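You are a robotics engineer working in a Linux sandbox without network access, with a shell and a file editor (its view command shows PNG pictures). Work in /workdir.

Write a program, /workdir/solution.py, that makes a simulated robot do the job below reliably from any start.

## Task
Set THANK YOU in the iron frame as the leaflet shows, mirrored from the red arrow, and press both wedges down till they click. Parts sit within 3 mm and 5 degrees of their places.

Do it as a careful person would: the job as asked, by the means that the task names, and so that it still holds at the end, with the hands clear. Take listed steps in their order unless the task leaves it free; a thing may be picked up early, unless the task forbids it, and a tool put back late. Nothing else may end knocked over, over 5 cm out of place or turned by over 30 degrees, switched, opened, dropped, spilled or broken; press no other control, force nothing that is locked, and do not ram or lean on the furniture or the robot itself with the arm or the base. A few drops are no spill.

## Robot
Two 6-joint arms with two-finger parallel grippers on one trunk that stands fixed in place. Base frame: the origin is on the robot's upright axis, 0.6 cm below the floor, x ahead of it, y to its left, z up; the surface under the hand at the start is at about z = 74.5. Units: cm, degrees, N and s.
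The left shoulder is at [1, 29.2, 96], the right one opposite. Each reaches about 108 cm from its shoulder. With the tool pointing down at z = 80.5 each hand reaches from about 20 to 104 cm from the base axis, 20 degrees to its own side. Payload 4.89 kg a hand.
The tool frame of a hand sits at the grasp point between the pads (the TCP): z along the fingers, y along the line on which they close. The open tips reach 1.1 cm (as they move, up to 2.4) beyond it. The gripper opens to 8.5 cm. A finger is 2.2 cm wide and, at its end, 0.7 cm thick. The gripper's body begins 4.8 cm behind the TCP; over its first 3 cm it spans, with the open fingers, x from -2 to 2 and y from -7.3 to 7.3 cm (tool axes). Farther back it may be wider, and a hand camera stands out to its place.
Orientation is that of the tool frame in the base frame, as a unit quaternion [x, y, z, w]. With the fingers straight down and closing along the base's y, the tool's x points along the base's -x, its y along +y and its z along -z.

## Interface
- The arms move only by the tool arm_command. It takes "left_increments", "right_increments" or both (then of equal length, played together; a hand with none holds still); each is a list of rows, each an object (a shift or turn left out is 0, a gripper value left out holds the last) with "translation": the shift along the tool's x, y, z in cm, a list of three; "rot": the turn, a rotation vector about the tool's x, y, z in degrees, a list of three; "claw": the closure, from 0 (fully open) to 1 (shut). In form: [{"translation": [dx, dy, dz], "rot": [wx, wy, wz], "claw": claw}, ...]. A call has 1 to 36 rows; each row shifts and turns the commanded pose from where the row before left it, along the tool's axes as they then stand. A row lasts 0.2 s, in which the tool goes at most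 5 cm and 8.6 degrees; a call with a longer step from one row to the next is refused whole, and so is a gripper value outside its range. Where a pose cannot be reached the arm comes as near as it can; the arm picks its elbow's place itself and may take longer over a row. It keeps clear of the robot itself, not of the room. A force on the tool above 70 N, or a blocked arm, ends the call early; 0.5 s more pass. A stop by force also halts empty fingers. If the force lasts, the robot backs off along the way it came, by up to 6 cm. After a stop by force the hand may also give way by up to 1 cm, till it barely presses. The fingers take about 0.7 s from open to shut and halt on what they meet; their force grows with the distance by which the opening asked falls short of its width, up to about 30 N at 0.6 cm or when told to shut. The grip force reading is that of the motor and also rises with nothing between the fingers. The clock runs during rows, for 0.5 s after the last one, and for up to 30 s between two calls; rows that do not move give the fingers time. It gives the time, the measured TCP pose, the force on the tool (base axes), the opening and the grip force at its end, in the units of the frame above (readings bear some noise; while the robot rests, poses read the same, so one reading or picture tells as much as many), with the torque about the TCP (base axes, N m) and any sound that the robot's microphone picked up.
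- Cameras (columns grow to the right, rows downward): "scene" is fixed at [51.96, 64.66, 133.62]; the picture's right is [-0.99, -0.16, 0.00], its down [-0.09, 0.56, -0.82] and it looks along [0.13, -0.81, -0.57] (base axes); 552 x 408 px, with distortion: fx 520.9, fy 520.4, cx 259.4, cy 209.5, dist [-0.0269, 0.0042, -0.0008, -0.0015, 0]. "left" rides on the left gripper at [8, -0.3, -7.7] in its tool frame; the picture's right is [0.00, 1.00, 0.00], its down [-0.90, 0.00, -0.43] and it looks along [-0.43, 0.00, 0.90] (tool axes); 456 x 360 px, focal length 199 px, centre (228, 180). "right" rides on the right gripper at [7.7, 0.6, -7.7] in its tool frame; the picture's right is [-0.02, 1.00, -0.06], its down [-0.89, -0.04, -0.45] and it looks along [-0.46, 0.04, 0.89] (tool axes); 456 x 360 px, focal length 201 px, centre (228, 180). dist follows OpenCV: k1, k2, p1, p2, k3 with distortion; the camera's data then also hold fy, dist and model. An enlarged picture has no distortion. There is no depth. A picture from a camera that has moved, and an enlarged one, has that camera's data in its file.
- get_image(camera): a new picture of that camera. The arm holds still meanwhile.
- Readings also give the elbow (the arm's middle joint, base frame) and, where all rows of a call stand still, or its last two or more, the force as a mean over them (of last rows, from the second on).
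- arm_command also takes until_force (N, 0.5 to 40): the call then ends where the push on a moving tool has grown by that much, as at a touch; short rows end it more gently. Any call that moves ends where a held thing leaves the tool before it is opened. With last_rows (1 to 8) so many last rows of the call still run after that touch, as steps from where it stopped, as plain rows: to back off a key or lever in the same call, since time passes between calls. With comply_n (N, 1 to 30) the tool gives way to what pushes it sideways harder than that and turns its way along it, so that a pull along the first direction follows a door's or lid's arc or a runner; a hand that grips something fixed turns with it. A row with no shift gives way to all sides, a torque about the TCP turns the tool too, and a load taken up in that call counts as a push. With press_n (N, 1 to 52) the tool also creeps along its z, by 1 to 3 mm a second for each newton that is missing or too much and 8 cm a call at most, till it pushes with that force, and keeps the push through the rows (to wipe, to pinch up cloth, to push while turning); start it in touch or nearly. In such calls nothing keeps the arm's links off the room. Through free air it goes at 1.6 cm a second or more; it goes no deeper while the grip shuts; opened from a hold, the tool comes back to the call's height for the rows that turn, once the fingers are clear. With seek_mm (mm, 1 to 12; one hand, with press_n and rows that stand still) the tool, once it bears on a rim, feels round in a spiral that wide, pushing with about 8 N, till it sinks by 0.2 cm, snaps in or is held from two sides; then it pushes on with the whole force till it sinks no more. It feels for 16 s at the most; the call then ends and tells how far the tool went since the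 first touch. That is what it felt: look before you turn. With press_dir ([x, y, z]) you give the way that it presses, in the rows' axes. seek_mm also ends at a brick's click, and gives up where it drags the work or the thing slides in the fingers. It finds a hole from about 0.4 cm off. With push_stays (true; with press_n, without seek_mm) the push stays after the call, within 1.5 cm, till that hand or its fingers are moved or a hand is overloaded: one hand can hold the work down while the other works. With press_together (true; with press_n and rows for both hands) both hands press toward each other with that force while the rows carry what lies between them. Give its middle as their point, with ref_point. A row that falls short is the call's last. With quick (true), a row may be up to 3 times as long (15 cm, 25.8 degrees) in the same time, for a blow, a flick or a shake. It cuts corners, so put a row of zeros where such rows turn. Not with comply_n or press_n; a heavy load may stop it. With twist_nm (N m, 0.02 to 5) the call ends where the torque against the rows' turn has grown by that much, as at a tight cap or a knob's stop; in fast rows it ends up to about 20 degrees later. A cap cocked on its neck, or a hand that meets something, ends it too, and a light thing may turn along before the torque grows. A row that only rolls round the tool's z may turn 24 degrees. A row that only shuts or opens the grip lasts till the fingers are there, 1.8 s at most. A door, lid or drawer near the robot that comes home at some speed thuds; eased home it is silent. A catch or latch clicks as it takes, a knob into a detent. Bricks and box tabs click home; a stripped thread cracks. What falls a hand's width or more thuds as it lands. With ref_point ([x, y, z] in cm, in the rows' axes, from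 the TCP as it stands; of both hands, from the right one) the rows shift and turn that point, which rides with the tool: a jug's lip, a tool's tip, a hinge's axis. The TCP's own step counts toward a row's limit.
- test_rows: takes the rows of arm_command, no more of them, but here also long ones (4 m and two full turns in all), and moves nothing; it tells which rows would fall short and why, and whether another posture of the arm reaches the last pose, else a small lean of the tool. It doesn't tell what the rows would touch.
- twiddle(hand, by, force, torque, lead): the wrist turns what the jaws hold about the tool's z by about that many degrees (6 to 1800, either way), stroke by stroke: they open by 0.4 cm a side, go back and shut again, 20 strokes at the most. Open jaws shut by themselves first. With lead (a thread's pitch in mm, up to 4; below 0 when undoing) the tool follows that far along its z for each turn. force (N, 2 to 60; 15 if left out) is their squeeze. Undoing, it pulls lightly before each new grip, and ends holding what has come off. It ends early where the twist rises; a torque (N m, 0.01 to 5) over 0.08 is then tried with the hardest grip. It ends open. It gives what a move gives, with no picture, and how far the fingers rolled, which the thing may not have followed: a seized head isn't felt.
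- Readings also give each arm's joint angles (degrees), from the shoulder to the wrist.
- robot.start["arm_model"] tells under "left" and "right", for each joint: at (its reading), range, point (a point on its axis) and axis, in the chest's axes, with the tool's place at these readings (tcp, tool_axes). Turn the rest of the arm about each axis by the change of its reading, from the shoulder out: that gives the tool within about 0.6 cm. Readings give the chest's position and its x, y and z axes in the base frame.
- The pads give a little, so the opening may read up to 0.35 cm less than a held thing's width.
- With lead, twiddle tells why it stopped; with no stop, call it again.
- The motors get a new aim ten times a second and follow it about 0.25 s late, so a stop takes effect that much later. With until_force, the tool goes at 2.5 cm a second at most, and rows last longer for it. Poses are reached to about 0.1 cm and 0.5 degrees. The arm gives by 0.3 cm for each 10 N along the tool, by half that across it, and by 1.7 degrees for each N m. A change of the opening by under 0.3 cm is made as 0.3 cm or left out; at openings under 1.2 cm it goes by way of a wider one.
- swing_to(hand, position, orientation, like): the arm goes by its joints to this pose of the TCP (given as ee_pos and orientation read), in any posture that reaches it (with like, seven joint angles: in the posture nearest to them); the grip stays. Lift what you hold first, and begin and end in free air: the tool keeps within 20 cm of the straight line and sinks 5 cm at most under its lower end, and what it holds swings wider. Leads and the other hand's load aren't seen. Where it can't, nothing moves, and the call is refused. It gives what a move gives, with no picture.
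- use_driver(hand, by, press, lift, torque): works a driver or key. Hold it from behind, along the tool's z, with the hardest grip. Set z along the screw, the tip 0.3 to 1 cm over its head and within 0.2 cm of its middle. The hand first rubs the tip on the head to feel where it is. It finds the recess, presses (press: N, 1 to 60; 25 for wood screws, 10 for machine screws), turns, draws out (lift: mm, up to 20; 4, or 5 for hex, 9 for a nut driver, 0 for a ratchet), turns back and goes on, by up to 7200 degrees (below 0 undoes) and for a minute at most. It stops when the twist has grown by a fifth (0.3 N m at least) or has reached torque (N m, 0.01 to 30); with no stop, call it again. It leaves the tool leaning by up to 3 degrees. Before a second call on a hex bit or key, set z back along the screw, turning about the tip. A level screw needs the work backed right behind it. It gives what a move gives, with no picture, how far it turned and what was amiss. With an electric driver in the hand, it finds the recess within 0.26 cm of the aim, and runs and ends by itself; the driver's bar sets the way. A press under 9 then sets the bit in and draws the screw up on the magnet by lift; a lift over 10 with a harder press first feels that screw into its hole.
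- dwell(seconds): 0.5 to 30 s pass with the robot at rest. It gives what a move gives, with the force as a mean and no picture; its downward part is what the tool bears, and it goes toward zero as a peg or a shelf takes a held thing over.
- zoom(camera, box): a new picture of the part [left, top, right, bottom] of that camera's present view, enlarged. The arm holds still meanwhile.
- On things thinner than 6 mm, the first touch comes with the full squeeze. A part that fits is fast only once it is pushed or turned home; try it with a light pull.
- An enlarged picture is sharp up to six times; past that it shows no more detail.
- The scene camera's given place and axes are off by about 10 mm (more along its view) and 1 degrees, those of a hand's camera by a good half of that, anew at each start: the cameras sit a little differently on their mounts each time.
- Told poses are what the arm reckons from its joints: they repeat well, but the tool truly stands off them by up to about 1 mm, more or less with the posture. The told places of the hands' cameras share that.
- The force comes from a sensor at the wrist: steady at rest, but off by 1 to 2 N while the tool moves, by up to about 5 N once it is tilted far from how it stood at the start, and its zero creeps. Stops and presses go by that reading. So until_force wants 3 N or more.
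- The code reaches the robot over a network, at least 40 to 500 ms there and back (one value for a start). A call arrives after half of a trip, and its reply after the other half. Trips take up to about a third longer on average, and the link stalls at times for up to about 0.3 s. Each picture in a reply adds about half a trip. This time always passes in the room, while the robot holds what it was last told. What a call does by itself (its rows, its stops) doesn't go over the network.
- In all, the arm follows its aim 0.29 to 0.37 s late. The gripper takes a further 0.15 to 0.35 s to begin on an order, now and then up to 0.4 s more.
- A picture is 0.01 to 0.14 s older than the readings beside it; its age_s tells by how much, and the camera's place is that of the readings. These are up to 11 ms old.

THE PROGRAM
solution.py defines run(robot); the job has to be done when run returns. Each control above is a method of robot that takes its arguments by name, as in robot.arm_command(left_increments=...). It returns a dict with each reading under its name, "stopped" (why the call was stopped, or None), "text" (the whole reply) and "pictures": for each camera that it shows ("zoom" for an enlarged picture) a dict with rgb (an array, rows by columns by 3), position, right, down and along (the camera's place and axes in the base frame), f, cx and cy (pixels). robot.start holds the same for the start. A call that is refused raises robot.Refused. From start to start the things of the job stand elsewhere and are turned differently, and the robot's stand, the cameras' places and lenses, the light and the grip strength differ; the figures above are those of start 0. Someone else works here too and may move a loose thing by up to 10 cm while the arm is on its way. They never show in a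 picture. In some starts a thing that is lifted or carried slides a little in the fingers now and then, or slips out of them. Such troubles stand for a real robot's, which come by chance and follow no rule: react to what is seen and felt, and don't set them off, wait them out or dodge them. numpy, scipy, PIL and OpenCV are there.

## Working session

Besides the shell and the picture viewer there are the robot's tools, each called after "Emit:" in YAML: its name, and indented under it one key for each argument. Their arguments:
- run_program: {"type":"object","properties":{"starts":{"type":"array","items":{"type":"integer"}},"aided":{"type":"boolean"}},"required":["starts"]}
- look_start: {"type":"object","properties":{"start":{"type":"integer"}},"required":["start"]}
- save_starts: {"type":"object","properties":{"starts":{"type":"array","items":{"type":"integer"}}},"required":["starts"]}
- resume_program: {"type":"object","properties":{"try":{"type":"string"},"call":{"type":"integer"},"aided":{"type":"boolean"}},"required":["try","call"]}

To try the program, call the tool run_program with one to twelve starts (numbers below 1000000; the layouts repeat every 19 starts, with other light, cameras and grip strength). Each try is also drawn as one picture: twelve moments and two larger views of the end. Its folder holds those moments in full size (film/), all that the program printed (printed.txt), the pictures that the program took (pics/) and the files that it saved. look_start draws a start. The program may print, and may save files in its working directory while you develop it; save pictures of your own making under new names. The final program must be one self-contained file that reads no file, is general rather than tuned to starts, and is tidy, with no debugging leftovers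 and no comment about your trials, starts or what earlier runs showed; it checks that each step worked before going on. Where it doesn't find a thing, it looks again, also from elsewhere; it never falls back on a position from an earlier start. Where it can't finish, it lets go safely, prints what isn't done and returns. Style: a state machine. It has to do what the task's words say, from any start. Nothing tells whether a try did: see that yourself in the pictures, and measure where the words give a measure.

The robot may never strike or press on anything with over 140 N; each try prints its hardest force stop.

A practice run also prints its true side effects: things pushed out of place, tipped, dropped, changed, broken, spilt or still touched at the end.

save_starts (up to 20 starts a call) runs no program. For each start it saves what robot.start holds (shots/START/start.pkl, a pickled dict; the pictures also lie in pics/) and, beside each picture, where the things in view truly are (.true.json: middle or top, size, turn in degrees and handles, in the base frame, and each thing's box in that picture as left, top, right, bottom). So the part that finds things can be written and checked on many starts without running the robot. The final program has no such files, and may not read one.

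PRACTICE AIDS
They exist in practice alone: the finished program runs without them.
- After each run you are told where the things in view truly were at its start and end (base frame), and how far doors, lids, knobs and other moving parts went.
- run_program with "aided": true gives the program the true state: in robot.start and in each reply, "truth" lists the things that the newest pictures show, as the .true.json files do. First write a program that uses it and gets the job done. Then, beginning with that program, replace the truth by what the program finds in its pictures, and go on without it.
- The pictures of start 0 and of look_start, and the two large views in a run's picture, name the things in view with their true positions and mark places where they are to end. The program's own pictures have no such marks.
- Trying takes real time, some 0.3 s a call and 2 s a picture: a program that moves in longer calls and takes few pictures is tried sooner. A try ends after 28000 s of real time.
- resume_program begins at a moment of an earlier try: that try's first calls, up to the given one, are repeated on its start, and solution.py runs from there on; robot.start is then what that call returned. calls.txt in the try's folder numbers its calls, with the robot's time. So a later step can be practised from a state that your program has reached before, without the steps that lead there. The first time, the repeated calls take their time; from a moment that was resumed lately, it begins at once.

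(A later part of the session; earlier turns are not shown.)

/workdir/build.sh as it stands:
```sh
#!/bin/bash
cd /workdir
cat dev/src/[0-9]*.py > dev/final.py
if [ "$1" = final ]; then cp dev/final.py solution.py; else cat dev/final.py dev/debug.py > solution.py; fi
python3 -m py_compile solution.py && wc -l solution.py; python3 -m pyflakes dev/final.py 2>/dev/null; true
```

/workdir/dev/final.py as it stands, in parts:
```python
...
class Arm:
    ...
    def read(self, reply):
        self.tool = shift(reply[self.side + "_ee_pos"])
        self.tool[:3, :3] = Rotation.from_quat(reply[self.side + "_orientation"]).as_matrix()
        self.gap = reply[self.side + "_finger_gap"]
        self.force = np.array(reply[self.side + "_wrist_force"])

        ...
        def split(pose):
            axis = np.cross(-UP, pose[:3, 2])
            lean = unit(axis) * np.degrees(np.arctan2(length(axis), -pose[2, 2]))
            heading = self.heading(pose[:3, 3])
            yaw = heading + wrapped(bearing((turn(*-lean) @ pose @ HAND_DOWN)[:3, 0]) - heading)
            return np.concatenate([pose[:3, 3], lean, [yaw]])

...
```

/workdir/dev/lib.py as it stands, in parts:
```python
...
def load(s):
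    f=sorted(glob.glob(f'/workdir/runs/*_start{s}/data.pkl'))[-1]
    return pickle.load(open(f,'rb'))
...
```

View /workdir/tmp/b.png

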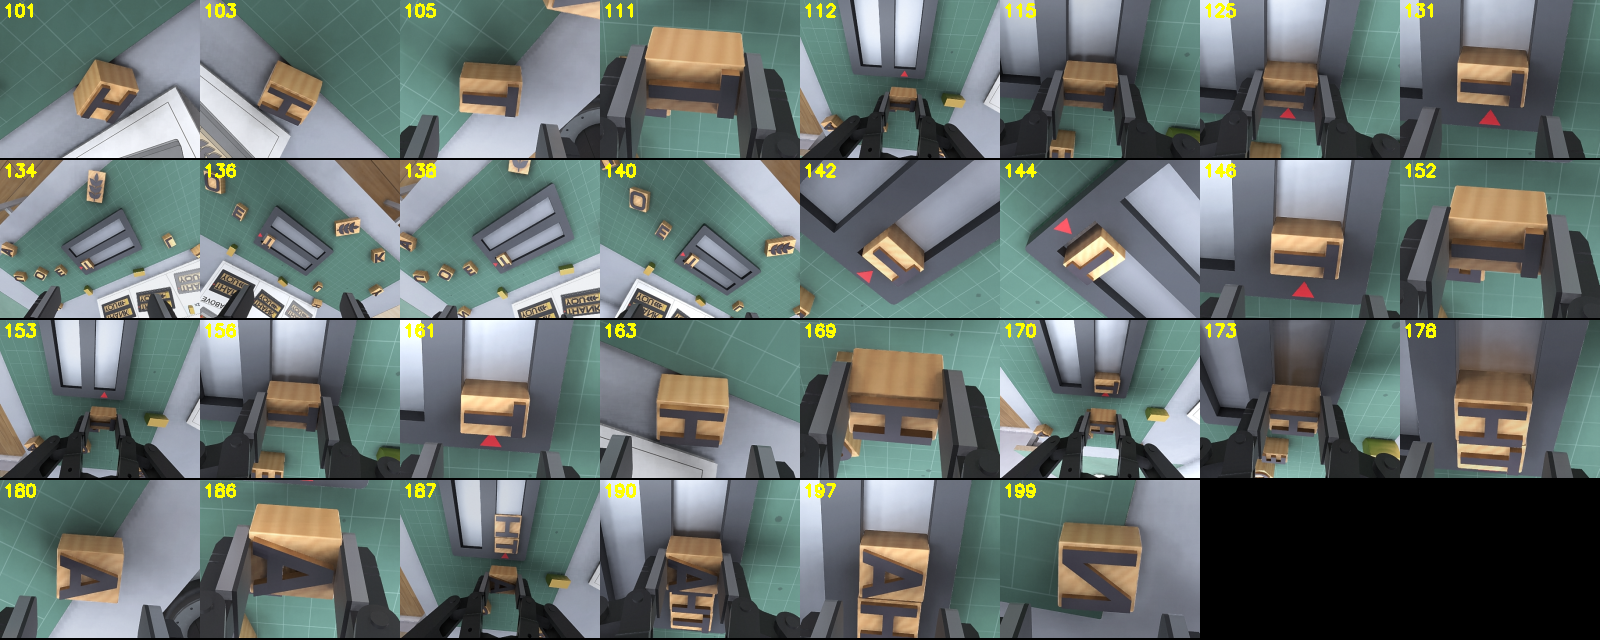

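View /workdir/tmp/c.png

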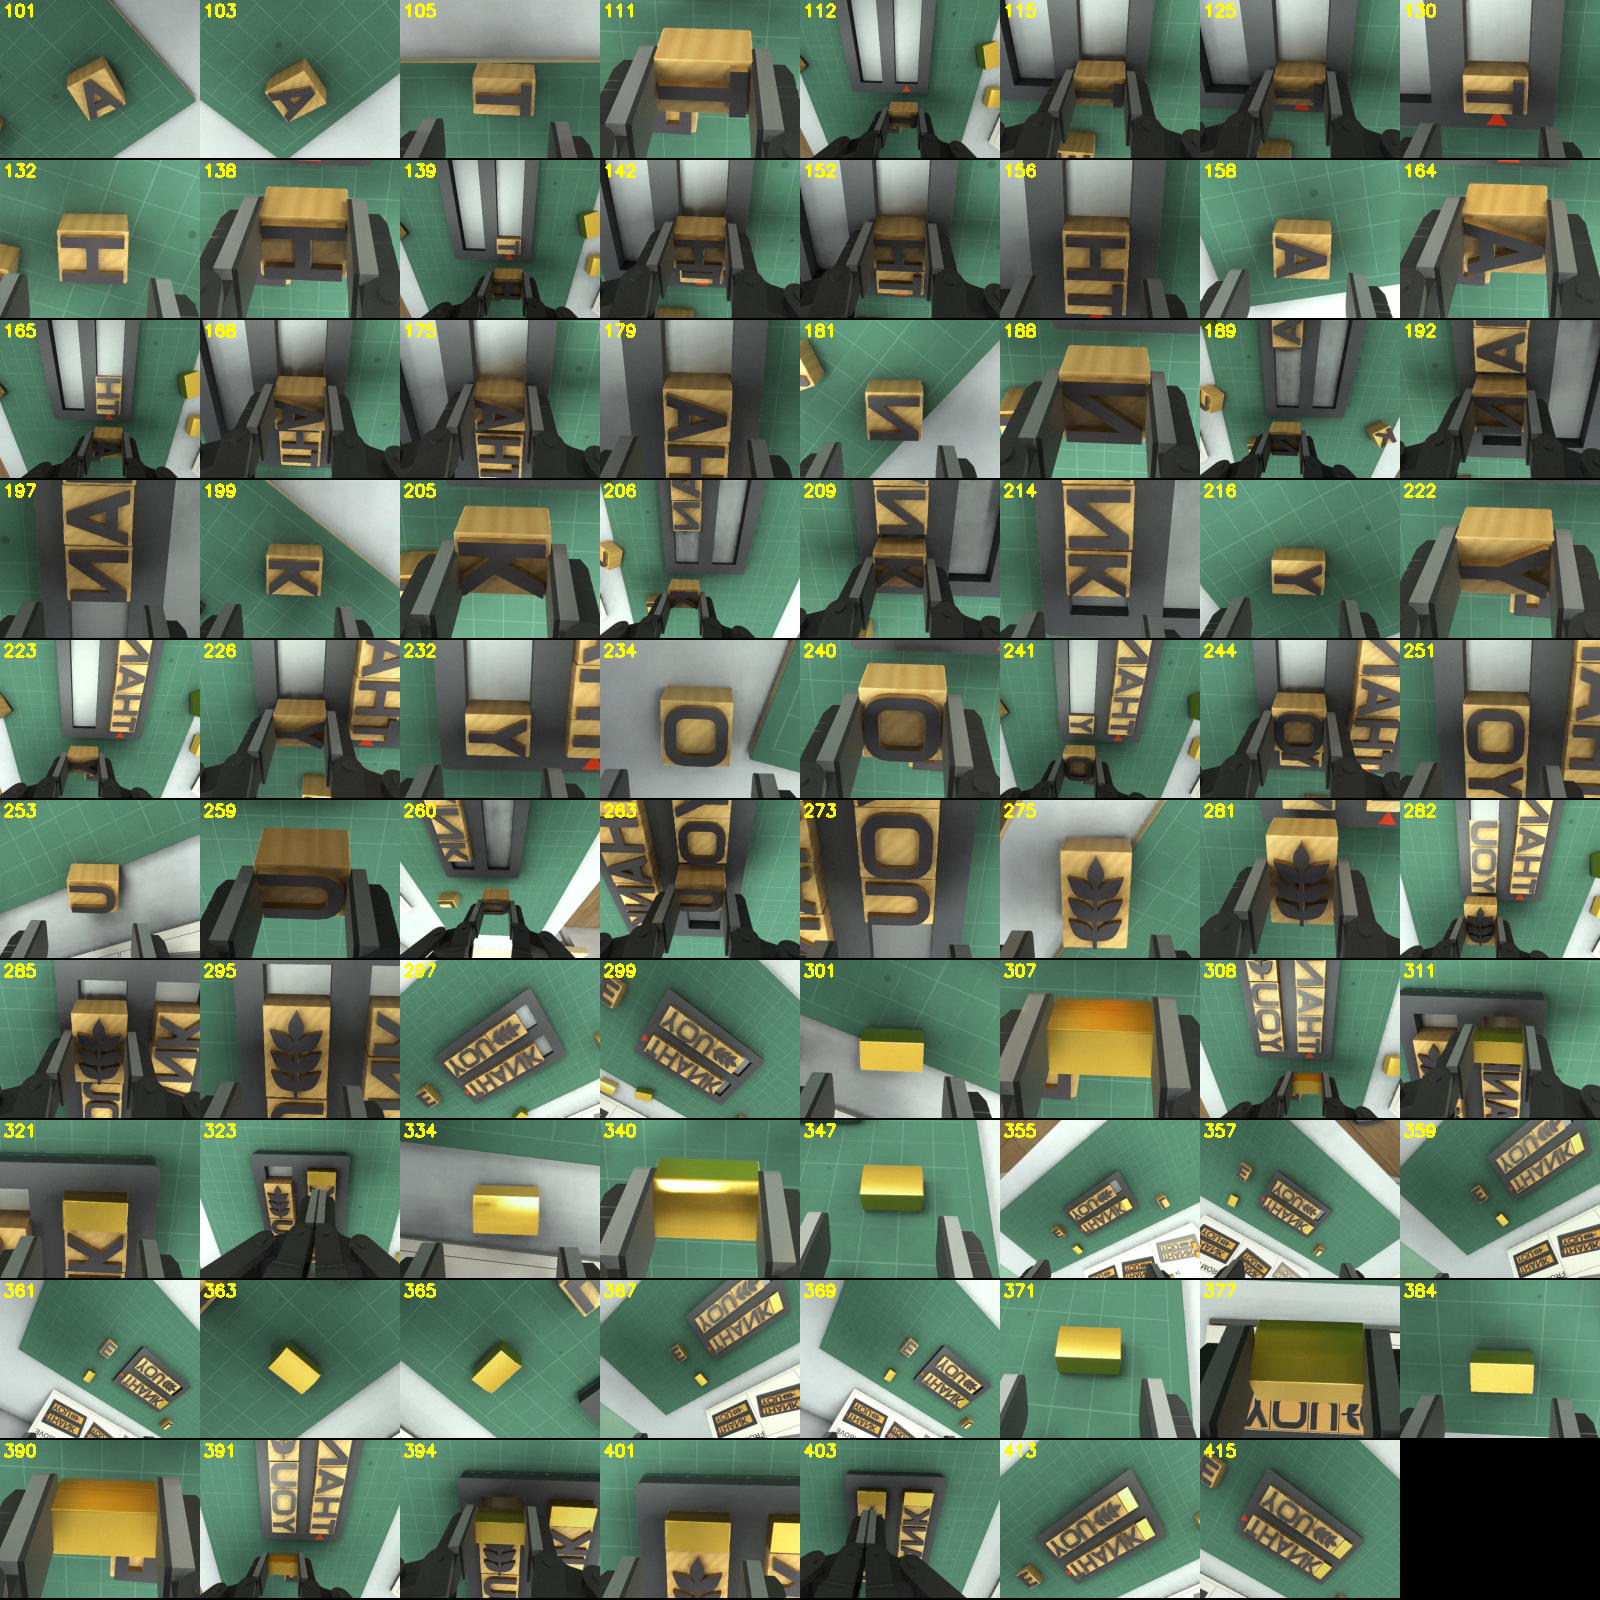

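```bash
cd /workdir && ./build.sh
```

```text
1904 solution.py
```

Emit:
run_program:
  starts: [69,70,75]

```text
start 69: the program ran to its end; ended at 749 s after 387 calls; force stops 0; side effects: none; picture: runs/039_start69/film.png
truly, at the start (base frame, cm): letter t block middle [58.3, 3.8, 75.7], turned -16.0 degrees; letter h block middle [75.7, -1.5, 75.7], turned 4.0 degrees; letter a block middle [81.4, 6.8, 75.7], turned 63.0 degrees; letter n block middle [53.2, -49.1, 75.7], turned -156.0 degrees; letter k block middle [57.9, -5.1, 75.7], turned -157.0 degrees; letter y block middle [52.9, -42.3, 75.7], turned -135.0 degrees; letter o block middle [70.3, -58.9, 75.0], turned -179.0 degrees; letter u block middle [82.8, -16.4, 75.6], turned 136.0 degrees; sprig block middle [50.3, -20.0, 75.6], turned -74.0 degrees; brass wedge middle [80.7, -34.0, 74.7], turned -9.0 degrees; brass wedge middle [78.8, -26.6, 75.6], turned 9.0 degrees; letter e block middle [62.9, -35.0, 75.9], turned -106.0 degrees; letter l block middle [78.1, -6.7, 75.9], turned -99.0 degrees; iron type frame middle [66.7, -19.9, 75.4], turned -104.0 degrees; green project board middle [66.3, -19.8, 74.2], turned -104.0 degrees; greeting leaflet middle [95.2, -27.1, 87.1], turned -104.0 degrees
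truly, at the end (base frame, cm): letter t block middle [67.7, -27.0, 76.2], turned -104.0 degrees; letter h block middle [68.3, -24.6, 76.2], turned -104.0 degrees; letter a block middle [69.0, -21.8, 76.2], turned -104.0 degrees; letter n block middle [69.7, -18.9, 76.2], turned 76.0 degrees; letter k block middle [70.5, -16.1, 76.2], turned -104.0 degrees; letter y block middle [62.6, -25.6, 76.2], turned -104.0 degrees; letter o block middle [63.4, -22.9, 76.2], turned 76.0 degrees; letter u block middle [64.1, -19.9, 76.2], turned -104.0 degrees; sprig block middle [65.0, -16.0, 76.2], turned -104.0 degrees; brass wedge middle [66.0, -12.6, 76.1], turned -104.0 degrees; brass wedge middle [71.1, -13.9, 76.1], turned -105.0 degrees
THANK YOU is set, and both wedges have clicked.

start 70: the program ran to its end; ended at 675 s after 374 calls; force stops 0; side effects: none; picture: runs/039_start70/film.png
truly, at the start (base frame, cm): letter t block middle [48.3, -8.9, 75.2], turned -115.0 degrees; letter h block middle [72.5, -6.3, 75.2], turned -45.0 degrees; letter a block middle [65.7, 42.7, 75.2], turned -164.0 degrees; letter n block middle [58.1, 28.6, 75.2], turned -159.0 degrees; letter k block middle [74.4, 16.7, 74.9], turned 63.0 degrees; letter y block middle [57.8, 48.0, 75.2], turned 56.0 degrees; letter o block middle [75.4, 4.7, 74.9], turned 58.0 degrees; letter u block middle [71.2, 31.0, 75.2], turned 142.0 degrees; sprig block middle [42.6, 28.3, 75.2], turned -101.0 degrees; brass wedge middle [52.3, -16.4, 75.1], turned 164.0 degrees; brass wedge middle [58.0, -8.0, 75.1], turned -142.0 degrees; letter e block middle [60.0, -3.0, 75.2], turned -88.0 degrees; letter l block middle [65.4, 30.2, 75.1], turned -81.0 degrees; iron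 type frame middle [58.8, 13.3, 74.8], turned -86.0 degrees; green project board middle [58.3, 13.2, 73.6], turned -86.0 degrees
truly, at the end (base frame, cm): letter t block middle [62.3, 6.0, 75.8], turned -86.0 degrees; letter h block middle [62.1, 8.8, 75.8], turned -86.0 degrees; letter a block middle [61.9, 11.9, 75.8], turned -86.0 degrees; letter n block middle [61.7, 15.3, 75.8], turned 94.0 degrees; letter k block middle [61.4, 18.5, 75.8], turned -86.0 degrees; letter y block middle [56.5, 5.7, 75.8], turned -86.0 degrees; letter o block middle [56.3, 8.9, 75.8], turned -86.0 degrees; letter u block middle [56.0, 12.3, 75.8], turned -86.0 degrees; sprig block middle [55.7, 16.7, 75.8], turned -86.0 degrees; brass wedge middle [55.4, 20.7, 75.7], turned 96.0 degrees; brass wedge middle [61.3, 21.1, 75.6], turned 95.0 degrees; beech feed block middle [51.7, 86.4, 75.9], turned -79.0 degrees
THANK YOU is set, and both wedges have clicked.

start 75: the program ran to its end; ended at 633 s after 360 calls; force stops 0; side effects: none; picture: runs/039_start75/film.png
truly, at the start (base frame, cm): letter t block middle [53.7, -37.6, 75.7], turned 111.0 degrees; letter h block middle [91.3, -5.3, 75.4], turned 12.0 degrees; letter a block middle [52.0, -45.3, 75.7], turned 103.0 degrees; letter n block middle [77.7, -58.4, 75.7], turned -95.0 degrees; letter k block middle [63.4, -1.3, 75.7], turned -47.0 degrees; letter y block middle [74.5, 8.7, 75.7], turned -99.0 degrees; letter o block middle [63.9, -46.7, 75.7], turned 7.0 degrees; letter u block middle [59.3, -53.7, 75.7], turned -51.0 degrees; sprig block middle [60.1, -14.3, 75.7], turned -54.0 degrees; brass wedge middle [85.9, -22.1, 75.6], turned -29.0 degrees; brass wedge middle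 [80.5, -40.8, 75.6], turned -105.0 degrees; letter l block middle [82.5, -9.9, 75.6], turned -97.0 degrees; iron type frame middle [71.4, -24.3, 75.3], turned -102.0 degrees; green project board middle [71.0, -24.2, 74.1], turned -102.0 degrees; letter e block middle [68.0, -40.4, 75.6], turned -104.0 degrees
truly, at the end (base frame, cm): letter t block middle [72.7, -31.9, 76.2], turned -102.0 degrees; letter h block middle [73.3, -29.3, 76.2], turned -102.0 degrees; letter a block middle [73.9, -26.3, 76.2], turned -102.0 degrees; letter n block middle [74.5, -23.2, 76.2], turned -102.0 degrees; letter k block middle [75.2, -20.2, 76.2], turned -102.0 degrees; letter y block middle [67.2, -30.6, 76.2], turned -102.0 degrees; letter o block middle [67.8, -27.6, 76.2], turned -102.0 degrees; letter u block middle [68.6, -24.5, 76.2], turned -102.0 degrees; sprig block middle [69.4, -20.3, 76.2], turned -102.0 degrees; brass wedge middle [70.2, -16.6, 76.1], turned -101.0 degrees; brass wedge middle [75.7, -17.8, 76.1], turned 79.0 degrees
THANK YOU is set, and both wedges have clicked.
```

```bash
cd /workdir && ./build.sh final && diff solution.py dev/versions/v037.py && for s in 69 70 75; do echo "== $s"; grep -n -A22 -m2 "^\[bring\]" runs/039_start$s/log.txt | grep -v "carry\|mismatch" | cut -c1-170; grep handeye runs/039_start$s/log.txt; done
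```

```text
1805 solution.py
== 69
23:[bring] #110 t=249 pic=51 cpu=35
44-    grasp change [-0.05  0.1   0.04] [ 0.   -0.38 -0.29] gap 3.25/3.25
45-    frame q 0.908 moved [ 0.02 -0.02  0.01] -0.028 pic 53
--
58:[bring] #128 t=279 pic=56 cpu=36
61-    grasp change [-0.03 -0.03  0.06] [-0.    0.02  0.  ] gap 3.25/3.25
62-    frame q 0.888 moved [ 0.03  0.05 -0.  ] -0.043 pic 58
63-[insert] #131 t=283 pic=58 cpu=36
64-    feel False way 1.60 went 1.62 F [-1.  -0.1  0. ] [-0.42 -0.09  1.16]
65-    frame q 0.934 moved [ 0.01 -0.01  0.  ] 0.066 pic 59
66-    settle 5 [ 0.03  0.03 -0.02] [-0.12  0.01 -0.45]
67-    feel True way 1.06 went 0.43 F [-0.8 -0.1 -0.1] [-0.53  0.    0.9 ]
68-    feel False way 0.63 went 0.62 F [-1.   0.6  0. ] [-0.5  -0.01  0.28]
69-    feel False way 0.53 went 0.50 F [-2.7  1.9  0.5] [-0.01  0.02  0.27]
70-[check_seat] #144 t=303 pic=59 cpu=36
72-    seated H True [-0.05  0.05  0.01] [-0.    0.    0.09]
73-[pick] #145 t=303 pic=60 cpu=36 A right 3.536 slot [81.48  6.78 75.66] [-0.55  0.    2.19] [0. 0. 0.]
75-    feel False way 2.65 went 2.62 F [-0.8  0.1  0.1] 
76-[bring] #151 t=318 pic=61 cpu=36
79-    grasp change [-0.04 -0.02  0.01] [ 0.   -0.07 -0.11] gap 3.25/3.25
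80-    frame q 0.885 moved [-0.02 -0.02  0.02] -0.095 pic 63
    handeye [0.71 0.21 0.39] [ 0.    0.26 -0.04] [ 66.82 -19.87  76.22] -104.061 18.630 [0.12 0.15 0.2  0.16 0.06 0.15]
    handeye [-0.34 -0.41  0.36] [-0.09 -0.05 -0.46] [ 66.77 -19.94  76.19] -104.268 18.629 [0.07 0.04 0.19 0.13 0.13 0.13]
== 70
23:[bring] #113 t=254 pic=51 cpu=36
26-    grasp change [ 0.   -0.04  0.  ] [-0.   -0.05  0.28] gap 3.60/3.60
27-    frame q 0.950 moved [0.05 0.06 0.05] -0.186 pic 53
28-[insert] #116 t=256 pic=53 cpu=36
29-    feel False way 1.60 went 1.54 F [-0.5 -0.9  0.5] [-0.5   0.06  1.42]
30-    frame q 0.923 moved [-0.02  0.01  0.01] 0.090 pic 54
31-    settle 1 [ 0.01 -0.02  0.02] [ 0.33 -0.2  -0.05]
32-    feel False way 1.04 went 0.91 F [-1.1 -0.7  0.7] [-0.61 -0.02  0.48]
33-    feel False way 0.64 went 0.61 F [-1.2  2.   0.3] [-0.01  0.01  0.38]
34-[check_seat] #124 t=268 pic=54 cpu=36
36-    seated T True [-0.   -0.05  0.03] [-0. -0.  0.]
37-[pick] #125 t=268 pic=55 cpu=36 H left 2.783 slot [72.51 -6.31 75.03] [-0.    0.    2.15] [0. 0. 0.]
39-    feel False way 2.58 went 2.52 F [ 0.  -0.1  0.5] 
40:[bring] #132 t=286 pic=56 cpu=36
43-    grasp change [ 0.04 -0.1   0.04] [-0.   -0.   -0.12] gap 3.60/3.60
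44-    frame q 0.863 moved [-0.04 -0.05 -0.04] 0.078 pic 58
45-[insert] #135 t=288 pic=58 cpu=36
46-    feel False way 1.60 went 1.58 F [ 0.1 -0.3  0.5] [-0.53  0.06  1.41]
47-    frame q 0.975 moved [ 0.01 -0.01  0.  ] 0.085 pic 59
48-    settle 5 [-0.03  0.02  0.05] [ 0.12 -0.1  -0.27]
49-    feel False way 1.18 went 1.17 F [0.6 0.3 0. ] [-0.58 -0.03  0.2 ]
50-    feel False way 0.61 went 0.56 F [0.6 3.2 1.1] [-0.03  0.05  0.22]
51-[check_seat] #148 t=307 pic=59 cpu=36
53-    seated H True [ 0.   -0.01  0.01] [-0.    0.   -0.03]
54-[pick] #149 t=307 pic=60 cpu=36 A left 1.990 slot [65.59 42.71 75.03] [ 0.   -0.    2.15] [  -0.   -0. -180.]
56-    feel False way 2.69 went 2.69 F [0.2 0.1 0.4] 
57-[bring] #155 t=319 pic=61 cpu=37
60-    grasp change [0.06 0.07 0.05] [ 0.   -0.01 -0.32] gap 3.60/3.60
61-    frame q 0.943 moved [-0.01  0.02 -0.01] -0.071 pic 63
62-[insert] #158 t=322 pic=63 cpu=37
    handeye [-0.33 -0.31 -0.07] [-0.33 -0.5  -0.12] [58.78 13.3  75.6 ] -85.730 20.755 [0.1  0.06 0.11 0.12 0.05 0.1 ]
    handeye [ 0.46 -0.64 -0.26] [ 0.19 -0.64  0.08] [58.83 13.25 75.67] -85.904 20.753 [0.16 0.09 0.12 0.15 0.11 0.14]
== 75
23:[bring] #111 t=242 pic=51 cpu=35
26-    grasp change [-0.01  0.05 -0.  ] [ 0.   -0.04 -0.03] gap 3.43/3.43
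27-    frame q 0.913 moved [-0.04  0.02 -0.01] 0.010 pic 53
28-[insert] #114 t=248 pic=53 cpu=36
29-    feel False way 1.60 went 1.56 F [-0.7  0.2  0.3] [-0.61 -0.04  1.33]
30-    frame q 0.937 moved [ 0.03  0.02 -0.01] 0.050 pic 54
31-    settle 5 [-0.03  0.05 -0.02] [ 0.07 -0.18  0.37]
32-    feel True way 1.14 went 0.32 F [-0.4  0.1  0.6] [-0.5   0.05  1.06]
33-    feel True way 0.82 went 0.03 F [-0.7  0.1  0.6] [-0.5   0.03  1.04]
34-      press 6.000 [72.73, -31.46, 78.36] [0.0, 0.1, 1.0]
35-      #125 {'stopped': 'stopped in row 2 (right hand): it sank and bears again, or is held from two sides; the commanded 
36-    frame q 0.905 moved [ 0.01 -0.01  0.01] -0.049 pic 55
37-    feel False way 0.45 went 0.33 F [-0.5  2.5  1.1] [-0.1  -0.04  0.21]
38-    feel True way 0.13 went 0.00 F [0.5 2.3 0.5] [-0.1  -0.04  0.21]
39-    feel False way 0.13 went 0.01 F [0.6 4.7 0.4] [-0.1  -0.05  0.21]
40-[check_seat] #132 t=272 pic=55 cpu=36
42-    seated T True [-0.09 -0.05  0.04] [ 0.   -0.    0.24]
43-[pick] #133 t=272 pic=56 cpu=36 H right 5.868 slot [91.14 -5.36 75.12] [-0.56  0.    2.1 ] [  0. -15.   0.]
45-    feel False way 2.63 went 2.71 F [-0.2  0.5  0.5] 
46:[bring] #139 t=285 pic=57 cpu=36
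49-    grasp change [-0.03 -0.08  0.07] [-0.    0.02  0.24] gap 3.43/3.43
50-    frame q 0.927 moved [-0.02 -0.02 -0.01] 0.004 pic 59
51-[insert] #142 t=289 pic=59 cpu=36
52-    feel False way 1.60 went 1.65 F [0.2 0.1 1.2] [-0.54 -0.07  1.25]
53-    frame q 0.824 moved [ 0.08  0.01 -0.01] -0.117 pic 60
54-    settle 3 [ 0.   -0.02  0.03] [ 0.01  0.27 -0.25]
55-    feel False way 0.75 went 0.69 F [0.1 0.4 0.9] [-0.5   0.02  0.64]
56-    feel False way 0.53 went 0.46 F [0.8 4.3 0.7] [-0.05  0.07  0.63]
57-[check_seat] #152 t=303 pic=60 cpu=36
59-    seated H True [-0.21  0.03  0.04] [0.  0.  1.2]
60-[pick] #153 t=303 pic=61 cpu=36 A right 2.129 slot [ 51.92 -45.26  75.47] [-0.    0.    2.17] [0. 0. 0.]
62-    feel False way 2.48 went 2.51 F [-0.8  0.4  0.2] 
63-[bring] #159 t=318 pic=62 cpu=36
66-    grasp change [ 0.03 -0.1   0.06] [-0.   -0.05  0.12] gap 3.43/3.43
67-    frame q 0.896 moved [-0.1  0.   0. ] 0.072 pic 64
68-[insert] #162 t=324 pic=64 cpu=36
    handeye [-0.2  -0.04 -0.36] [-0.35  0.13  0.53] [ 71.34 -24.39  76.01] -102.022 19.799 [0.14 0.1  0.1  0.21 0.2  0.19]
    handeye [-0.29 -0.34 -0.37] [-0.84  0.27 -0.3 ] [ 71.43 -24.37  76.02] -101.928 19.801 [0.2  0.18 0.16 0.34 0.23 0.23]
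```

```bash
cd /workdir && echo "seeks in logged runs:"; for d in runs/0[23]*; do [ -f $d/log.txt ] && echo "$d inserts $(grep -c '^\[insert' $d/log.txt) seeks $(grep -c '      press' $d/log.txt) settle5 $(grep -c 'settle 5' $d/log.txt)"; done | tail -60; echo; echo "long calls in final runs:"; for d in runs/030* runs/035*; do echo "$d $(awk '{d=$2-p; if (d>17 && d<20) printf "%s ", $1; p=$2}' $d/calls.txt)"; done
```

```text
seeks in logged runs:
runs/020_start29 inserts 0 seeks 0 settle5 0
runs/021_start29 inserts 5 seeks 0 settle5 3
runs/022_start36 inserts 1 seeks 0 settle5 1
runs/023_start36 inserts 2 seeks 0 settle5 0
runs/024_start20 inserts 1 seeks 0 settle5 0
runs/024_start21 inserts 11 seeks 0 settle5 1
runs/024_start22 inserts 11 seeks 0 settle5 6
runs/024_start23 inserts 1 seeks 0 settle5 0
runs/024_start25 inserts 2 seeks 0 settle5 1
runs/024_start31 inserts 8 seeks 0 settle5 1
runs/025_start20 inserts 5 seeks 0 settle5 3
runs/025_start23 inserts 7 seeks 1 settle5 0
runs/025_start24 inserts 11 seeks 1 settle5 6
runs/025_start25 inserts 11 seeks 2 settle5 4
runs/025_start27 inserts 11 seeks 0 settle5 8
runs/025_start31 inserts 11 seeks 0 settle5 2
runs/026_start20 inserts 6 seeks 0 settle5 3
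runs/027_start23 inserts 0 seeks 0 settle5 0
runs/028_start23 inserts 5 seeks 2 settle5 1
runs/029_start19 inserts 11 seeks 0 settle5 2
runs/029_start32 inserts 11 seeks 1 settle5 4
runs/029_start34 inserts 11 seeks 1 settle5 6
runs/029_start35 inserts 11 seeks 0 settle5 4
runs/029_start37 inserts 11 seeks 0 settle5 4
runs/029_start38 inserts 11 seeks 0 settle5 6
runs/033_start40 inserts 11 seeks 1 settle5 5
runs/033_start48 inserts 11 seeks 0 settle5 5
runs/033_start50 inserts 11 seeks 0 settle5 3
runs/033_start51 inserts 12 seeks 0 settle5 4
runs/033_start54 inserts 11 seeks 0 settle5 5
runs/034_start40 inserts 11 seeks 1 settle5 3
runs/034_start42 inserts 11 seeks 0 settle5 5
runs/034_start43 inserts 11 seeks 0 settle5 2
runs/034_start46 inserts 11 seeks 1 settle5 4
runs/034_start50 inserts 12 seeks 2 settle5 6
runs/034_start54 inserts 11 seeks 0 settle5 3
runs/036_start59 inserts 11 seeks 0 settle5 5
runs/036_start62 inserts 10 seeks 0 settle5 4
runs/037_start24 inserts 11 seeks 0 settle5 3
runs/037_start50 inserts 11 seeks 1 settle5 6
runs/037_start61 inserts 11 seeks 0 settle5 2
runs/037_start62 inserts 11 seeks 0 settle5 4
runs/039_start69 inserts 11 seeks 1 settle5 5
runs/039_start70 inserts 11 seeks 0 settle5 5
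runs/039_start75 inserts 11 seeks 1 settle5 5

long calls in final runs:
runs/030_start39 
runs/030_start40 
runs/030_start41 
runs/030_start42 
runs/030_start43 
runs/030_start44 
runs/030_start45 
runs/030_start46 
runs/030_start47 
runs/030_start48 
runs/035_start58 
runs/035_start59 
runs/035_start60 
runs/035_start61 
runs/035_start62 
runs/035_start63 
runs/035_start64 
runs/035_start65 
runs/035_start66 
```

```bash
cd /workdir && cat > tmp/st.py <<'E'
import glob,re,numpy as np,pickle
rows=[]
for f in sorted(glob.glob('runs/0[23]*/log.txt')):
    if f<'runs/025': continue
    L=open(f).read().split('\n')
    kind=None
    for i,l in enumerate(L):
        m=re.match(r'\[pick\].*cpu=\d+ (\w+)',l)
        if m: kind=m.group(1)
        if l.startswith('    settle'):
            n=int(l.split()[1]); v=[np.array(x.split(),float) for x in re.findall(r'\[([^\]]*)\]',l)]
            blk=[]
            for l2 in L[i+1:]:
                if l2.startswith('['): break
                blk.append(l2)
            first='feel True' in blk[0] and float(re.findall(r'\[([^\]]*)\]',blk[0])[-1].split()[2])>0.8
            seek=any('press' in b for b in blk)
            rows.append((f,kind,n,*v[0],*v[1],first,seek))
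            if seek: print(f,kind,l.strip()); [print('      ',b.strip()[:150]) for b in blk if 'frame' in b or '#' in b]
a=np.array([r[2:] for r in rows if r[1]!='wedge'],float)
print(len(a))
for lo,hi in ((0,.015),(.015,.025),(.025,.035),(.035,.045),(.045,.065),(.065,.2)):
    m=(abs(a[:,2])>=lo)&(abs(a[:,2])<hi); print('lat',lo,hi,m.sum(),'first touch',a[m,7].sum(),'seek',a[m,8].sum())
for lo,hi in ((0,.2),(.2,.4),(.4,.6),(.6,2)):
    m=(abs(a[:,6])>=lo)&(abs(a[:,6])<hi); print('yaw',lo,hi,m.sum(),'first touch',a[m,7].sum(),'seek',a[m,8].sum())
print(np.bincount(a[:,0].astype(int)))
E
python3 tmp/st.py
```

```text
runs/025_start23/log.txt Y settle 2 [-0.11  0.    0.01] [0.08 0.02 0.11]
       #307 {'stopped': 'stopped in row 2 (left hand): it sank and bears again, or is held from two sides; the commanded p
runs/025_start24/log.txt U settle 5 [-0.02 -0.08 -0.07] [ 0.26  0.02 -0.2 ]
       #435 {'stopped': 'stopped in row 2 (right hand): it sank and bears again, or is held from two sides; the commanded
runs/025_start25/log.txt H settle 3 [-0.02  0.    0.  ] [0.04 0.09 0.02]
       #144 {'stopped': 'stopped in row 2 (left hand): it sank and bears again, or is held from two sides; the commanded p
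runs/025_start25/log.txt A settle 5 [-0.05  0.03  0.05] [ 0.03 -0.15 -0.08]
       #209 {'stopped': 'stopped in row 2 (left hand): it sank and bears again, or is held from two sides; the commanded p
runs/028_start23/log.txt U settle 2 [ 0.04 -0.01 -0.  ] [-0.08 -0.04  0.01]
       #46 {'stopped': 'stopped in row 2 (right hand): it sank and bears again, or is held from two sides; the commanded
runs/028_start23/log.txt wedge settle 4 [-0.06  0.01  0.01] [-0.12 -0.04  0.34]
       #127 {'stopped': 'stopped in row 2 (left hand): it sank and bears again, or is held from two sides; the commanded p
runs/029_start32/log.txt T settle 5 [-0.01 -0.06  0.06] [-0.02 -0.07 -0.16]
       #128 {'stopped': 'stopped in row 2 (right hand): it sank and bears again, or is held from two sides; the commanded
       frame q 0.887 moved [ 0.05  0.24 -0.01] 0.653 pic 55
runs/029_start34/log.txt H settle 5 [0.03 0.08 0.06] [ 0.24 -0.2  -0.31]
       #146 {'stopped': 'stopped in row 2 (left hand): it sank and bears again, or is held from two sides; the commanded p
       frame q 0.910 moved [ 0.08  0.01 -0.01] 0.067 pic 60
runs/033_start40/log.txt T settle 5 [-0.06  0.06 -0.03] [ 0.39  0.13 -0.15]
       #127 {'stopped': 'stopped in row 2 (right hand): it sank and bears again, or is held from two sides; the commanded
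       frame q 0.896 moved [0.02 0.01 0.01] -0.048 pic 56
runs/034_start40/log.txt A settle 5 [-0.06  0.05 -0.  ] [-0.07  0.03  0.15]
       #194 {'the left tool went since the first touch': [-0.03, 0.24, 0.01]}
       frame q 0.848 moved [ 0.   -0.04 -0.01] 0.760 pic 72
runs/034_start42/log.txt wedge settle 1 [ 0.02 -0.    0.04] [0.03 0.09 0.08]
       #513 {'hardest press of base, trunk or arm so far': '102 N', 'stops so far': 1}
       #514 {'hardest press of base, trunk or arm so far': '102 N', 'stops so far': 1}
       #515 {'hardest press of base, trunk or arm so far': '102 N', 'stops so far': 1}
runs/034_start46/log.txt wedge settle 4 [-0.03 -0.02 -0.02] [ 0.    0.19 -0.03]
       #464 {'stopped': 'stopped in row 2 (right hand): it sank and bears again, or is held from two sides; the commanded
       frame q 0.882 moved [ 0.02 -0.01  0.  ] -0.014 pic 137
runs/034_start50/log.txt K settle 5 [ 0.01  0.05 -0.04] [-0.04 -0.34  0.13]
       #230 {'the right tool went since the first touch': [-0.05, 0.21, -0.01]}
       frame q 0.908 moved [ 0.09 -0.04  0.01] 0.134 pic 81
runs/034_start50/log.txt K settle 5 [ 0.01 -0.03  0.05] [0.04 0.3  0.22]
       #271 {'the right tool went since the first touch': [0.08, 0.31, 0.0]}
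       frame q 0.915 moved [ 0.07 -0.02 -0.03] -0.262 pic 93
runs/037_start50/log.txt U settle 5 [ 0.02 -0.07 -0.02] [-0.05  0.14  0.36]
       #265 {'stopped': 'stopped in row 2 (right hand): it sank and bears again, or is held from two sides; the commanded
       frame q 0.881 moved [ 0.02  0.01 -0.  ] 0.045 pic 90
runs/039_start69/log.txt N settle 5 [0.05 0.09 0.09] [-0.02  0.2  -0.21]
       #184 {'stopped': 'stopped in row 2 (right hand): it sank and bears again, or is held from two sides; the commanded
       frame q 0.816 moved [-0.    0.04 -0.02] 0.375 pic 70
runs/039_start75/log.txt T settle 5 [-0.03  0.05 -0.02] [ 0.07 -0.18  0.37]
       #125 {'stopped': 'stopped in row 2 (right hand): it sank and bears again, or is held from two sides; the commanded
       frame q 0.905 moved [ 0.01 -0.01  0.01] -0.049 pic 55
290
lat 0 0.015 149 first touch 12.0 seek 3.0
lat 0.015 0.025 67 first touch 5.0 seek 0.0
lat 0.025 0.035 27 first touch 5.0 seek 2.0
lat 0.035 0.045 14 first touch 2.0 seek 0.0
lat 0.045 0.065 23 first touch 5.0 seek 5.0
lat 0.065 0.2 10 first touch 4.0 seek 4.0
yaw 0 0.2 197 first touch 23.0 seek 8.0
yaw 0.2 0.4 91 first touch 8.0 seek 6.0
yaw 0.4 0.6 2 first touch 2.0 seek 0.0
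yaw 0.6 2 0 first touch 0.0 seek 0.0
[ 20  70  36  28  22 114]
```

```bash
cd /workdir && cat > tmp/st2.py <<'E'
import pickle,numpy as np,sys
from scipy.spatial.transform import Rotation as R
np.set_printoptions(suppress=True,precision=3,linewidth=200)
for run in ('039_start69','039_start75'):
    start,calls=pickle.load(open(f'runs/{run}/record.pkl','rb'))
    prev=None;shown=0
    for i,(n,k,r) in enumerate(calls):
        if n!='arm_command' or isinstance(r,str): continue
        h='left' if 'left_increments' in k else 'right'
        rows=k[h+'_increments']
        if len(rows)==2 and len(k)==1 and np.linalg.norm(rows[0]['translation'])<0.4 and prev is not None and shown<32:
            Rm=R.from_quat(r[h+'_orientation']); Rp=R.from_quat(prev[h+'_orientation'])
            d=Rm.inv().apply(np.array(r[h+'_ee_pos'])-prev[h+'_ee_pos'])
            print(i+1,'asked',np.array(rows[0]['translation']),np.array(rows[0]['rot']),'went',d,(Rp.inv()*Rm).as_rotvec(degrees=True)); shown+=1
        prev=r
    print()
E
python3 tmp/st2.py
```

```text
110 asked [ 0.23  -0.18  -0.097] [0.13  0.097 0.335] went [ 0.273 -0.133 -0.111] [ 0.114 -0.016  0.454]
117 asked [-0.158 -0.061  0.007] [-0.163 -0.023 -0.429] went [-0.208 -0.052 -0.02 ] [ 0.    -0.    -0.482]
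135 asked [ 0.093  0.067 -0.144] [ 0.249 -0.127 -0.063] went [ 0.157  0.136 -0.18 ] [0. 0. 0.]
136 asked [-0.028 -0.043  0.03 ] [ 0.119 -0.014 -0.121] went [-0.104 -0.046  0.011] [ 0.503  0.101 -0.001]
137 asked [0.076 0.003 0.019] [-0.384 -0.117 -0.118] went [0.103 0.036 0.109] [-0.432 -0.191  0.001]
138 asked [-0.026 -0.034 -0.09 ] [ 0.048  0.077 -0.121] went [ 0.016 -0.097 -0.11 ] [0. 0. 0.]
139 asked [-0.043  0.063  0.02 ] [ 0.048  0.077 -0.121] went [-0.018  0.097  0.   ] [-0.072  0.091 -0.573]
158 asked [0.212 0.015 0.006] [ 0.273 -0.159  0.058] went [ 0.172  0.03  -0.001] [0. 0. 0.]
177 asked [ 0.247  0.056 -0.041] [ 0.187 -0.297  0.197] went [0.19  0.055 0.018] [ 0.103 -0.502  0.482]
178 asked [ 0.059  0.026 -0.067] [-0.079  0.299 -0.275] went [ 0.106  0.098 -0.09 ] [-0.103  0.502 -0.482]
179 asked [-0.046 -0.071  0.024] [ 0.025 -0.202  0.207] went [-0.061 -0.119 -0.02 ] [-0.039 -0.322  0.412]
180 asked [0.014 0.048 0.043] [ 0.062  0.119 -0.205] went [-0.024  0.027  0.02 ] [ 0.161 -0.02  -0.001]
181 asked [0.038 0.022 0.023] [-0.098  0.138 -0.205] went [0.089 0.112 0.11 ] [-0.122  0.342 -0.412]
185 asked [ 0.   -0.   -0.14] [-0. -0.  0.] went [ 0.005  0.02  -0.08 ] [-0.09  -0.071  0.09 ]
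203 asked [-0.04   0.086 -0.059] [ 0.069 -0.225 -0.162] went [-0.129  0.063 -0.11 ] [0. 0. 0.]
204 asked [0.079 0.032 0.024] [ 0.084 -0.107 -0.236] went [ 0.109  0.025 -0.001] [ 0.01  -0.573 -0.573]
205 asked [-0.03   0.007  0.025] [0.074 0.468 0.334] went [-0.022 -0.004  0.1  ] [0.402 0.606 0.57 ]
206 asked [-0.009  0.012 -0.075] [-0.327 -0.139 -0.236] went [-0.037  0.102 -0.1  ] [-0.503 -0.103 -0.572]
207 asked [ 0.028 -0.089  0.025] [ 0.176 -0.036  0.337] went [ 0.039 -0.092 -0.   ] [ 0.001 -0.     0.573]
225 asked [ 0.029 -0.097  0.083] [ 0.082 -0.149  0.253] went [ 0.021 -0.077  0.111] [-0.001  0.002  0.573]
243 asked [-0.056  0.043 -0.017] [-0.09  -0.254  0.065] went [-0.092  0.085 -0.06 ] [ 0.101 -0.502  0.   ]
244 asked [ 0.066 -0.013  0.042] [-0.121  0.445  0.019] went [0.085 0.01  0.02 ] [-0.172  0.593 -0.071]
245 asked [-0.019 -0.023  0.022] [ 0.049 -0.148  0.088] went [-0.003 -0.01  -0.   ] [ 0.069 -0.091  0.483]
263 asked [0.086 0.027 0.051] [-0.026 -0.168 -0.383] went [0.139 0.044 0.076] [ 0.036 -0.505 -0.492]
264 asked [-0.024 -0.024 -0.047] [0.019 0.546 0.098] went [-0.009  0.002  0.002] [-0.046  0.997 -0.013]
265 asked [-0.015 -0.026 -0.049] [ 0.067 -0.451  0.112] went [-0.012  0.007 -0.09 ] [ 0.325 -0.531  0.464]
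266 asked [-0.003 -0.034  0.041] [-0.26   0.079 -0.352] went [-0.002 -0.01   0.001] [-0.063 -0.008 -0.478]
267 asked [-0.001 -0.024  0.04 ] [-0.197  0.085  0.127] went [-0.003 -0.037  0.063] [-0.45   0.23   0.131]
285 asked [-0.061 -0.022  0.063] [-0.336 -0.111  0.248] went [-0.083 -0.041  0.11 ] [-0.503 -0.1    0.481]
286 asked [ 0.055  0.029 -0.043] [ 0.232  0.144 -0.308] went [0.097 0.017 0.   ] [ 0.     0.002 -0.482]
308 asked [0.011 0.061 0.091] [ 0.148 -0.273 -0.252] went [ 0.007 -0.012  0.03 ] [ 0.099 -0.503 -0.482]
309 asked [0.031 0.089 0.05 ] [-0.131  0.422  0.185] went [-0.029  0.09   0.13 ] [-0.17   0.593  0.482]

97 asked [0.292 0.059 0.053] [ 0.169 -0.191 -0.233] went [0.337 0.057 0.011] [ 0.311 -0.48  -0.66 ]
108 asked [-0.158  0.117  0.258] [ 0.189 -0.131  0.403] went [-0.202  0.055  0.319] [ 0.507 -0.072  0.508]
118 asked [-0.07   0.023 -0.009] [-0.119  0.331  0.134] went [-0.012 -0.008  0.03 ] [-0.36   0.446  0.483]
119 asked [-0.076  0.067 -0.056] [ 0.287 -0.269 -0.367] went [-0.145 -0.01  -0.09 ] [ 0.36  -0.446 -0.483]
120 asked [0.069 0.077 0.035] [-0.075  0.178  0.114] went [0.102 0.193 0.029] [0. 0. 0.]
121 asked [-0.034 -0.116  0.005] [-0.075  0.178  0.114] went [ 0.    -0.143 -0.009] [-0.004  0.734 -0.001]
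122 asked [-0.034  0.027  0.015] [-0.073 -0.556  0.116] went [-0.065  0.076 -0.   ] [ 0.001 -0.733  0.485]
126 asked [-0.    -0.    -0.105] [-0. -0.  0.] went [ 0.012  0.007 -0.1  ] [0. 0. 0.]
146 asked [-0.078  0.069 -0.034] [ 0.157  0.197 -0.228] went [-0.122  0.062 -0.071] [ 0.145  0.477 -0.524]
147 asked [ 0.012  0.013 -0.012] [ 0.061 -0.355  0.242] went [0.026 0.006 0.013] [ 0.141 -0.829  0.487]
148 asked [-0.014  0.008 -0.026] [-0.083  0.473 -0.247] went [-0.011 -0.008  0.003] [-0.07   0.741 -0.497]
166 asked [-0.105  0.115 -0.091] [ 0.261  0.248 -0.228] went [-0.123  0.138 -0.112] [ 0.358  0.286 -0.5  ]
184 asked [ 0.026  0.096 -0.122] [0.094 0.38  0.304] went [ 0.079  0.075 -0.089] [0.067 0.644 0.573]
185 asked [-0.065  0.051 -0.045] [ 0.112 -0.499 -0.306] went [-0.131  0.007 -0.08 ] [ 0.29  -0.357 -0.572]
186 asked [0.066 0.043 0.035] [-0.175 -0.141  0.266] went [0.056 0.07  0.01 ] [-0.445 -0.361  0.573]
187 asked [ 0.01  -0.027  0.025] [ 0.269  0.217 -0.309] went [-0.002 -0.009  0.11 ] [ 0.445  0.361 -0.573]
205 asked [-0.023 -0.145 -0.134] [-0.023 -0.006  0.408] went [-0.1   -0.081 -0.109] [-0.018 -0.159  0.573]
206 asked [ 0.076 -0.026 -0.037] [-0.111  0.126 -0.16 ] went [ 0.097 -0.073 -0.099] [ 0.    -0.001 -0.161]
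207 asked [-0.021  0.047  0.062] [-0.111  0.126  0.001] went [-0.012 -0.007  0.13 ] [ 0.017  0.161 -0.001]
208 asked [-0.008  0.054 -0.068] [-0.129 -0.035  0.001] went [ 0.015  0.109 -0.11 ] [-0.377  0.285 -0.002]
209 asked [-0.023 -0.055  0.042] [ 0.247 -0.322  0.002] went [-0.086 -0.063  0.02 ] [ 0.287 -0.357  0.001]
216 asked [-0.015  0.216 -0.259] [ 0.    -0.     0.204] went [-0.059  0.282 -0.27 ] [0. 0. 0.]
228 asked [ 0.085 -0.04   0.046] [ 0.115 -0.027  0.272] went [ 0.077 -0.069  0.   ] [-0.073  0.088  0.572]
229 asked [0.017 0.061 0.011] [ 0.216 -0.212 -0.322] went [0.018 0.129 0.1  ] [ 0.359 -0.446 -0.572]
230 asked [-0.001 -0.069 -0.088] [-0.143  0.236  0.249] went [-0.022 -0.149 -0.119] [ 0.089  0.072 -0.   ]
231 asked [0.021 0.081 0.031] [-0.232  0.164  0.249] went [0.042 0.144 0.031] [-0.449  0.375  0.5  ]
232 asked [-0.021 -0.064  0.001] [ 0.216 -0.212 -0.25 ] went [-0.081 -0.043 -0.011] [0. 0. 0.]
267 asked [-0.008 -0.072  0.002] [ 0.075 -0.131  0.342] went [-0.021 -0.098  0.001] [ 0.305 -0.194  0.573]
268 asked [ 0.008  0.057 -0.043] [-0.219 -0.011 -0.167] went [0.035 0.115 0.001] [-0.662 -0.091  0.   ]
269 asked [-0.027 -0.058 -0.042] [ 0.442  0.081 -0.169] went [-0.016 -0.12  -0.129] [ 0.662  0.091 -0.   ]
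270 asked [-0.011  0.062  0.087] [-0.219 -0.013 -0.167] went [-0.058  0.064  0.15 ] [-0.    -0.001 -0.411]
277 asked [-0.02  -0.058 -0.336] [-0.41  -0.047 -0.138] went [-0.    -0.085 -0.34 ] [-0.565 -0.096  0.   ]
```

```bash
cd /workdir && grep -l "hardest press" runs/*/log.txt; n=$(grep -n -m1 "hardest press\|stops so far" runs/034_start42/log.txt | cut -d: -f1); sed -n "$((n-25)),$((n+12))p" runs/034_start42/log.txt | cut -c1-220; cat runs/034_start42/printed.txt
```

```text
runs/034_start42/log.txt
    frame q 0.899 moved [ 0.06 -0.01  0.04] -0.093 pic 138
    feel True way 1.70 went 1.11 F [-0.6  0.3  0.6] 
      #444 {'heard': 'snap'}
[pick] #445 t=837 pic=138 cpu=56 wedge right 22.128 STOP [81.   -8.82 74.54] [-2.19  0.    0.55] [ -0. -90.  -0.]
    mismatch rate wedge 0.048 q 0.711 pic 139 in frame [12.7  15.56 -1.43]
    feel False way 2.54 went 2.48 F [ 0.2 -0.3  0.9] 
[set_down] #452 t=858 pic=139 cpu=56
    carry 1 stations; load in board [[12.7, 15.9, 6.0], [24.3, -4.1, 6.1]] half [35.68 14.06  0.39]
    mismatch measure_grasp wedge 0.055 q 0.667 pic 140 in frame [24.37 -4.48  4.04]
    mismatch measure_grasp wedge 0.021 q 0.786 pic 140 in frame [24.36 -4.47  4.06]
    grasp change [-0.01  0.02 -0.02] [-0.    2.92 -0.02] gap 3.20/3.20
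    feel False way 2.20 went 2.18 F [-0.1 -0.2 -1.1] 
    feel True way 1.10 went 0.74 F [0.6 0.  0.6] 
[pick] #459 t=872 pic=140 cpu=57 wedge right 16.398 STOP [ 60.48 -19.27  75.34] [-2.16  0.    1.25] [  90.      0.   -155.88]
    mismatch rate wedge 0.091 q 0.533 pic 141 in frame [24.27 -4.4  -0.6 ]
    feel False way 2.54 went 2.45 F [ 0.2 -0.8  0.8] 
[set_down] #465 t=888 pic=141 cpu=57
    carry 1 stations; load in board [[24.2, -4.1, 6.0], [24.3, -4.1, 6.1]] half [35.68 14.06  0.39]
    mismatch measure_grasp wedge 0.083 q 0.556 pic 142 in frame [24.37 -4.47  4.27]
    mismatch measure_grasp wedge 0.099 q 0.593 pic 142 in frame [24.37 -4.48  4.28]
    mismatch measure_grasp wedge 0.041 q 0.905 pic 142 in frame [24.37 -4.43  4.18]
    grasp change [-0.04  0.03  0.02] [ 0.   -2.19 -0.29] gap 3.20/3.20
    feel False way 2.20 went 2.12 F [ 0.3 -2.5 -0.3] 
      #470 {'stopped': 'stopped in row 10 (right hand): the arm was blocked (forearm on something outside); the commanded
    feel True way 1.10 went 0.65 F [ 0.6 -1.7 -1. ] 
      #471 {'hardest press of base, trunk or arm so far': '102 N', 'stops so far': 1}
      #472 {'hardest press of base, trunk or arm so far': '102 N', 'stops so far': 1}
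[pick] #472 t=905 pic=142 cpu=57 wedge right 3.717 slot [ 60.48 -19.27  75.44] [-0.55  0.    2.19] [0. 0. 0.]
      #473 {'hardest press of base, trunk or arm so far': '102 N', 'stops so far': 1}
    mismatch rate wedge 0.053 q 0.798 pic 143 in frame [24.19 -4.26 -0.55]
      #475 {'hardest press of base, trunk or arm so far': '102 N', 'stops so far': 1}
      #476 {'hardest press of base, trunk or arm so far': '102 N', 'stops so far': 1}
    feel False way 2.60 went 2.66 F [ 0.2 -0.1  0.4] 
      #477 {'hardest press of base, trunk or arm so far': '102 N', 'stops so far': 1}
      #478 {'hardest press of base, trunk or arm so far': '102 N', 'stops so far': 1}
    carry 1 stations; load in board [[24.2, -3.9, 6.2], [-6.9, -2.2, 6.1]] half [35.68 14.06  0.39]
      #479 {'hardest press of base, trunk or arm so far': '102 N', 'stops so far': 1}
PRINT Setback in bring: TEST SETBACK WHILE HOLDING
Setback in bring: TEST SETBACK WHILE HOLDING
Setback in bring: stopped in row 11 (left hand): the held thing left the tool; the commanded pose is now the measured one
Setback in pick: the U does not lie as it did
Setback in bring: TEST DROP at [ 7.69 -0.18  0.  ]
Setback in bring: TEST SETBACK WHILE HOLDING
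THANK YOU is set, and both wedges have clicked.
```

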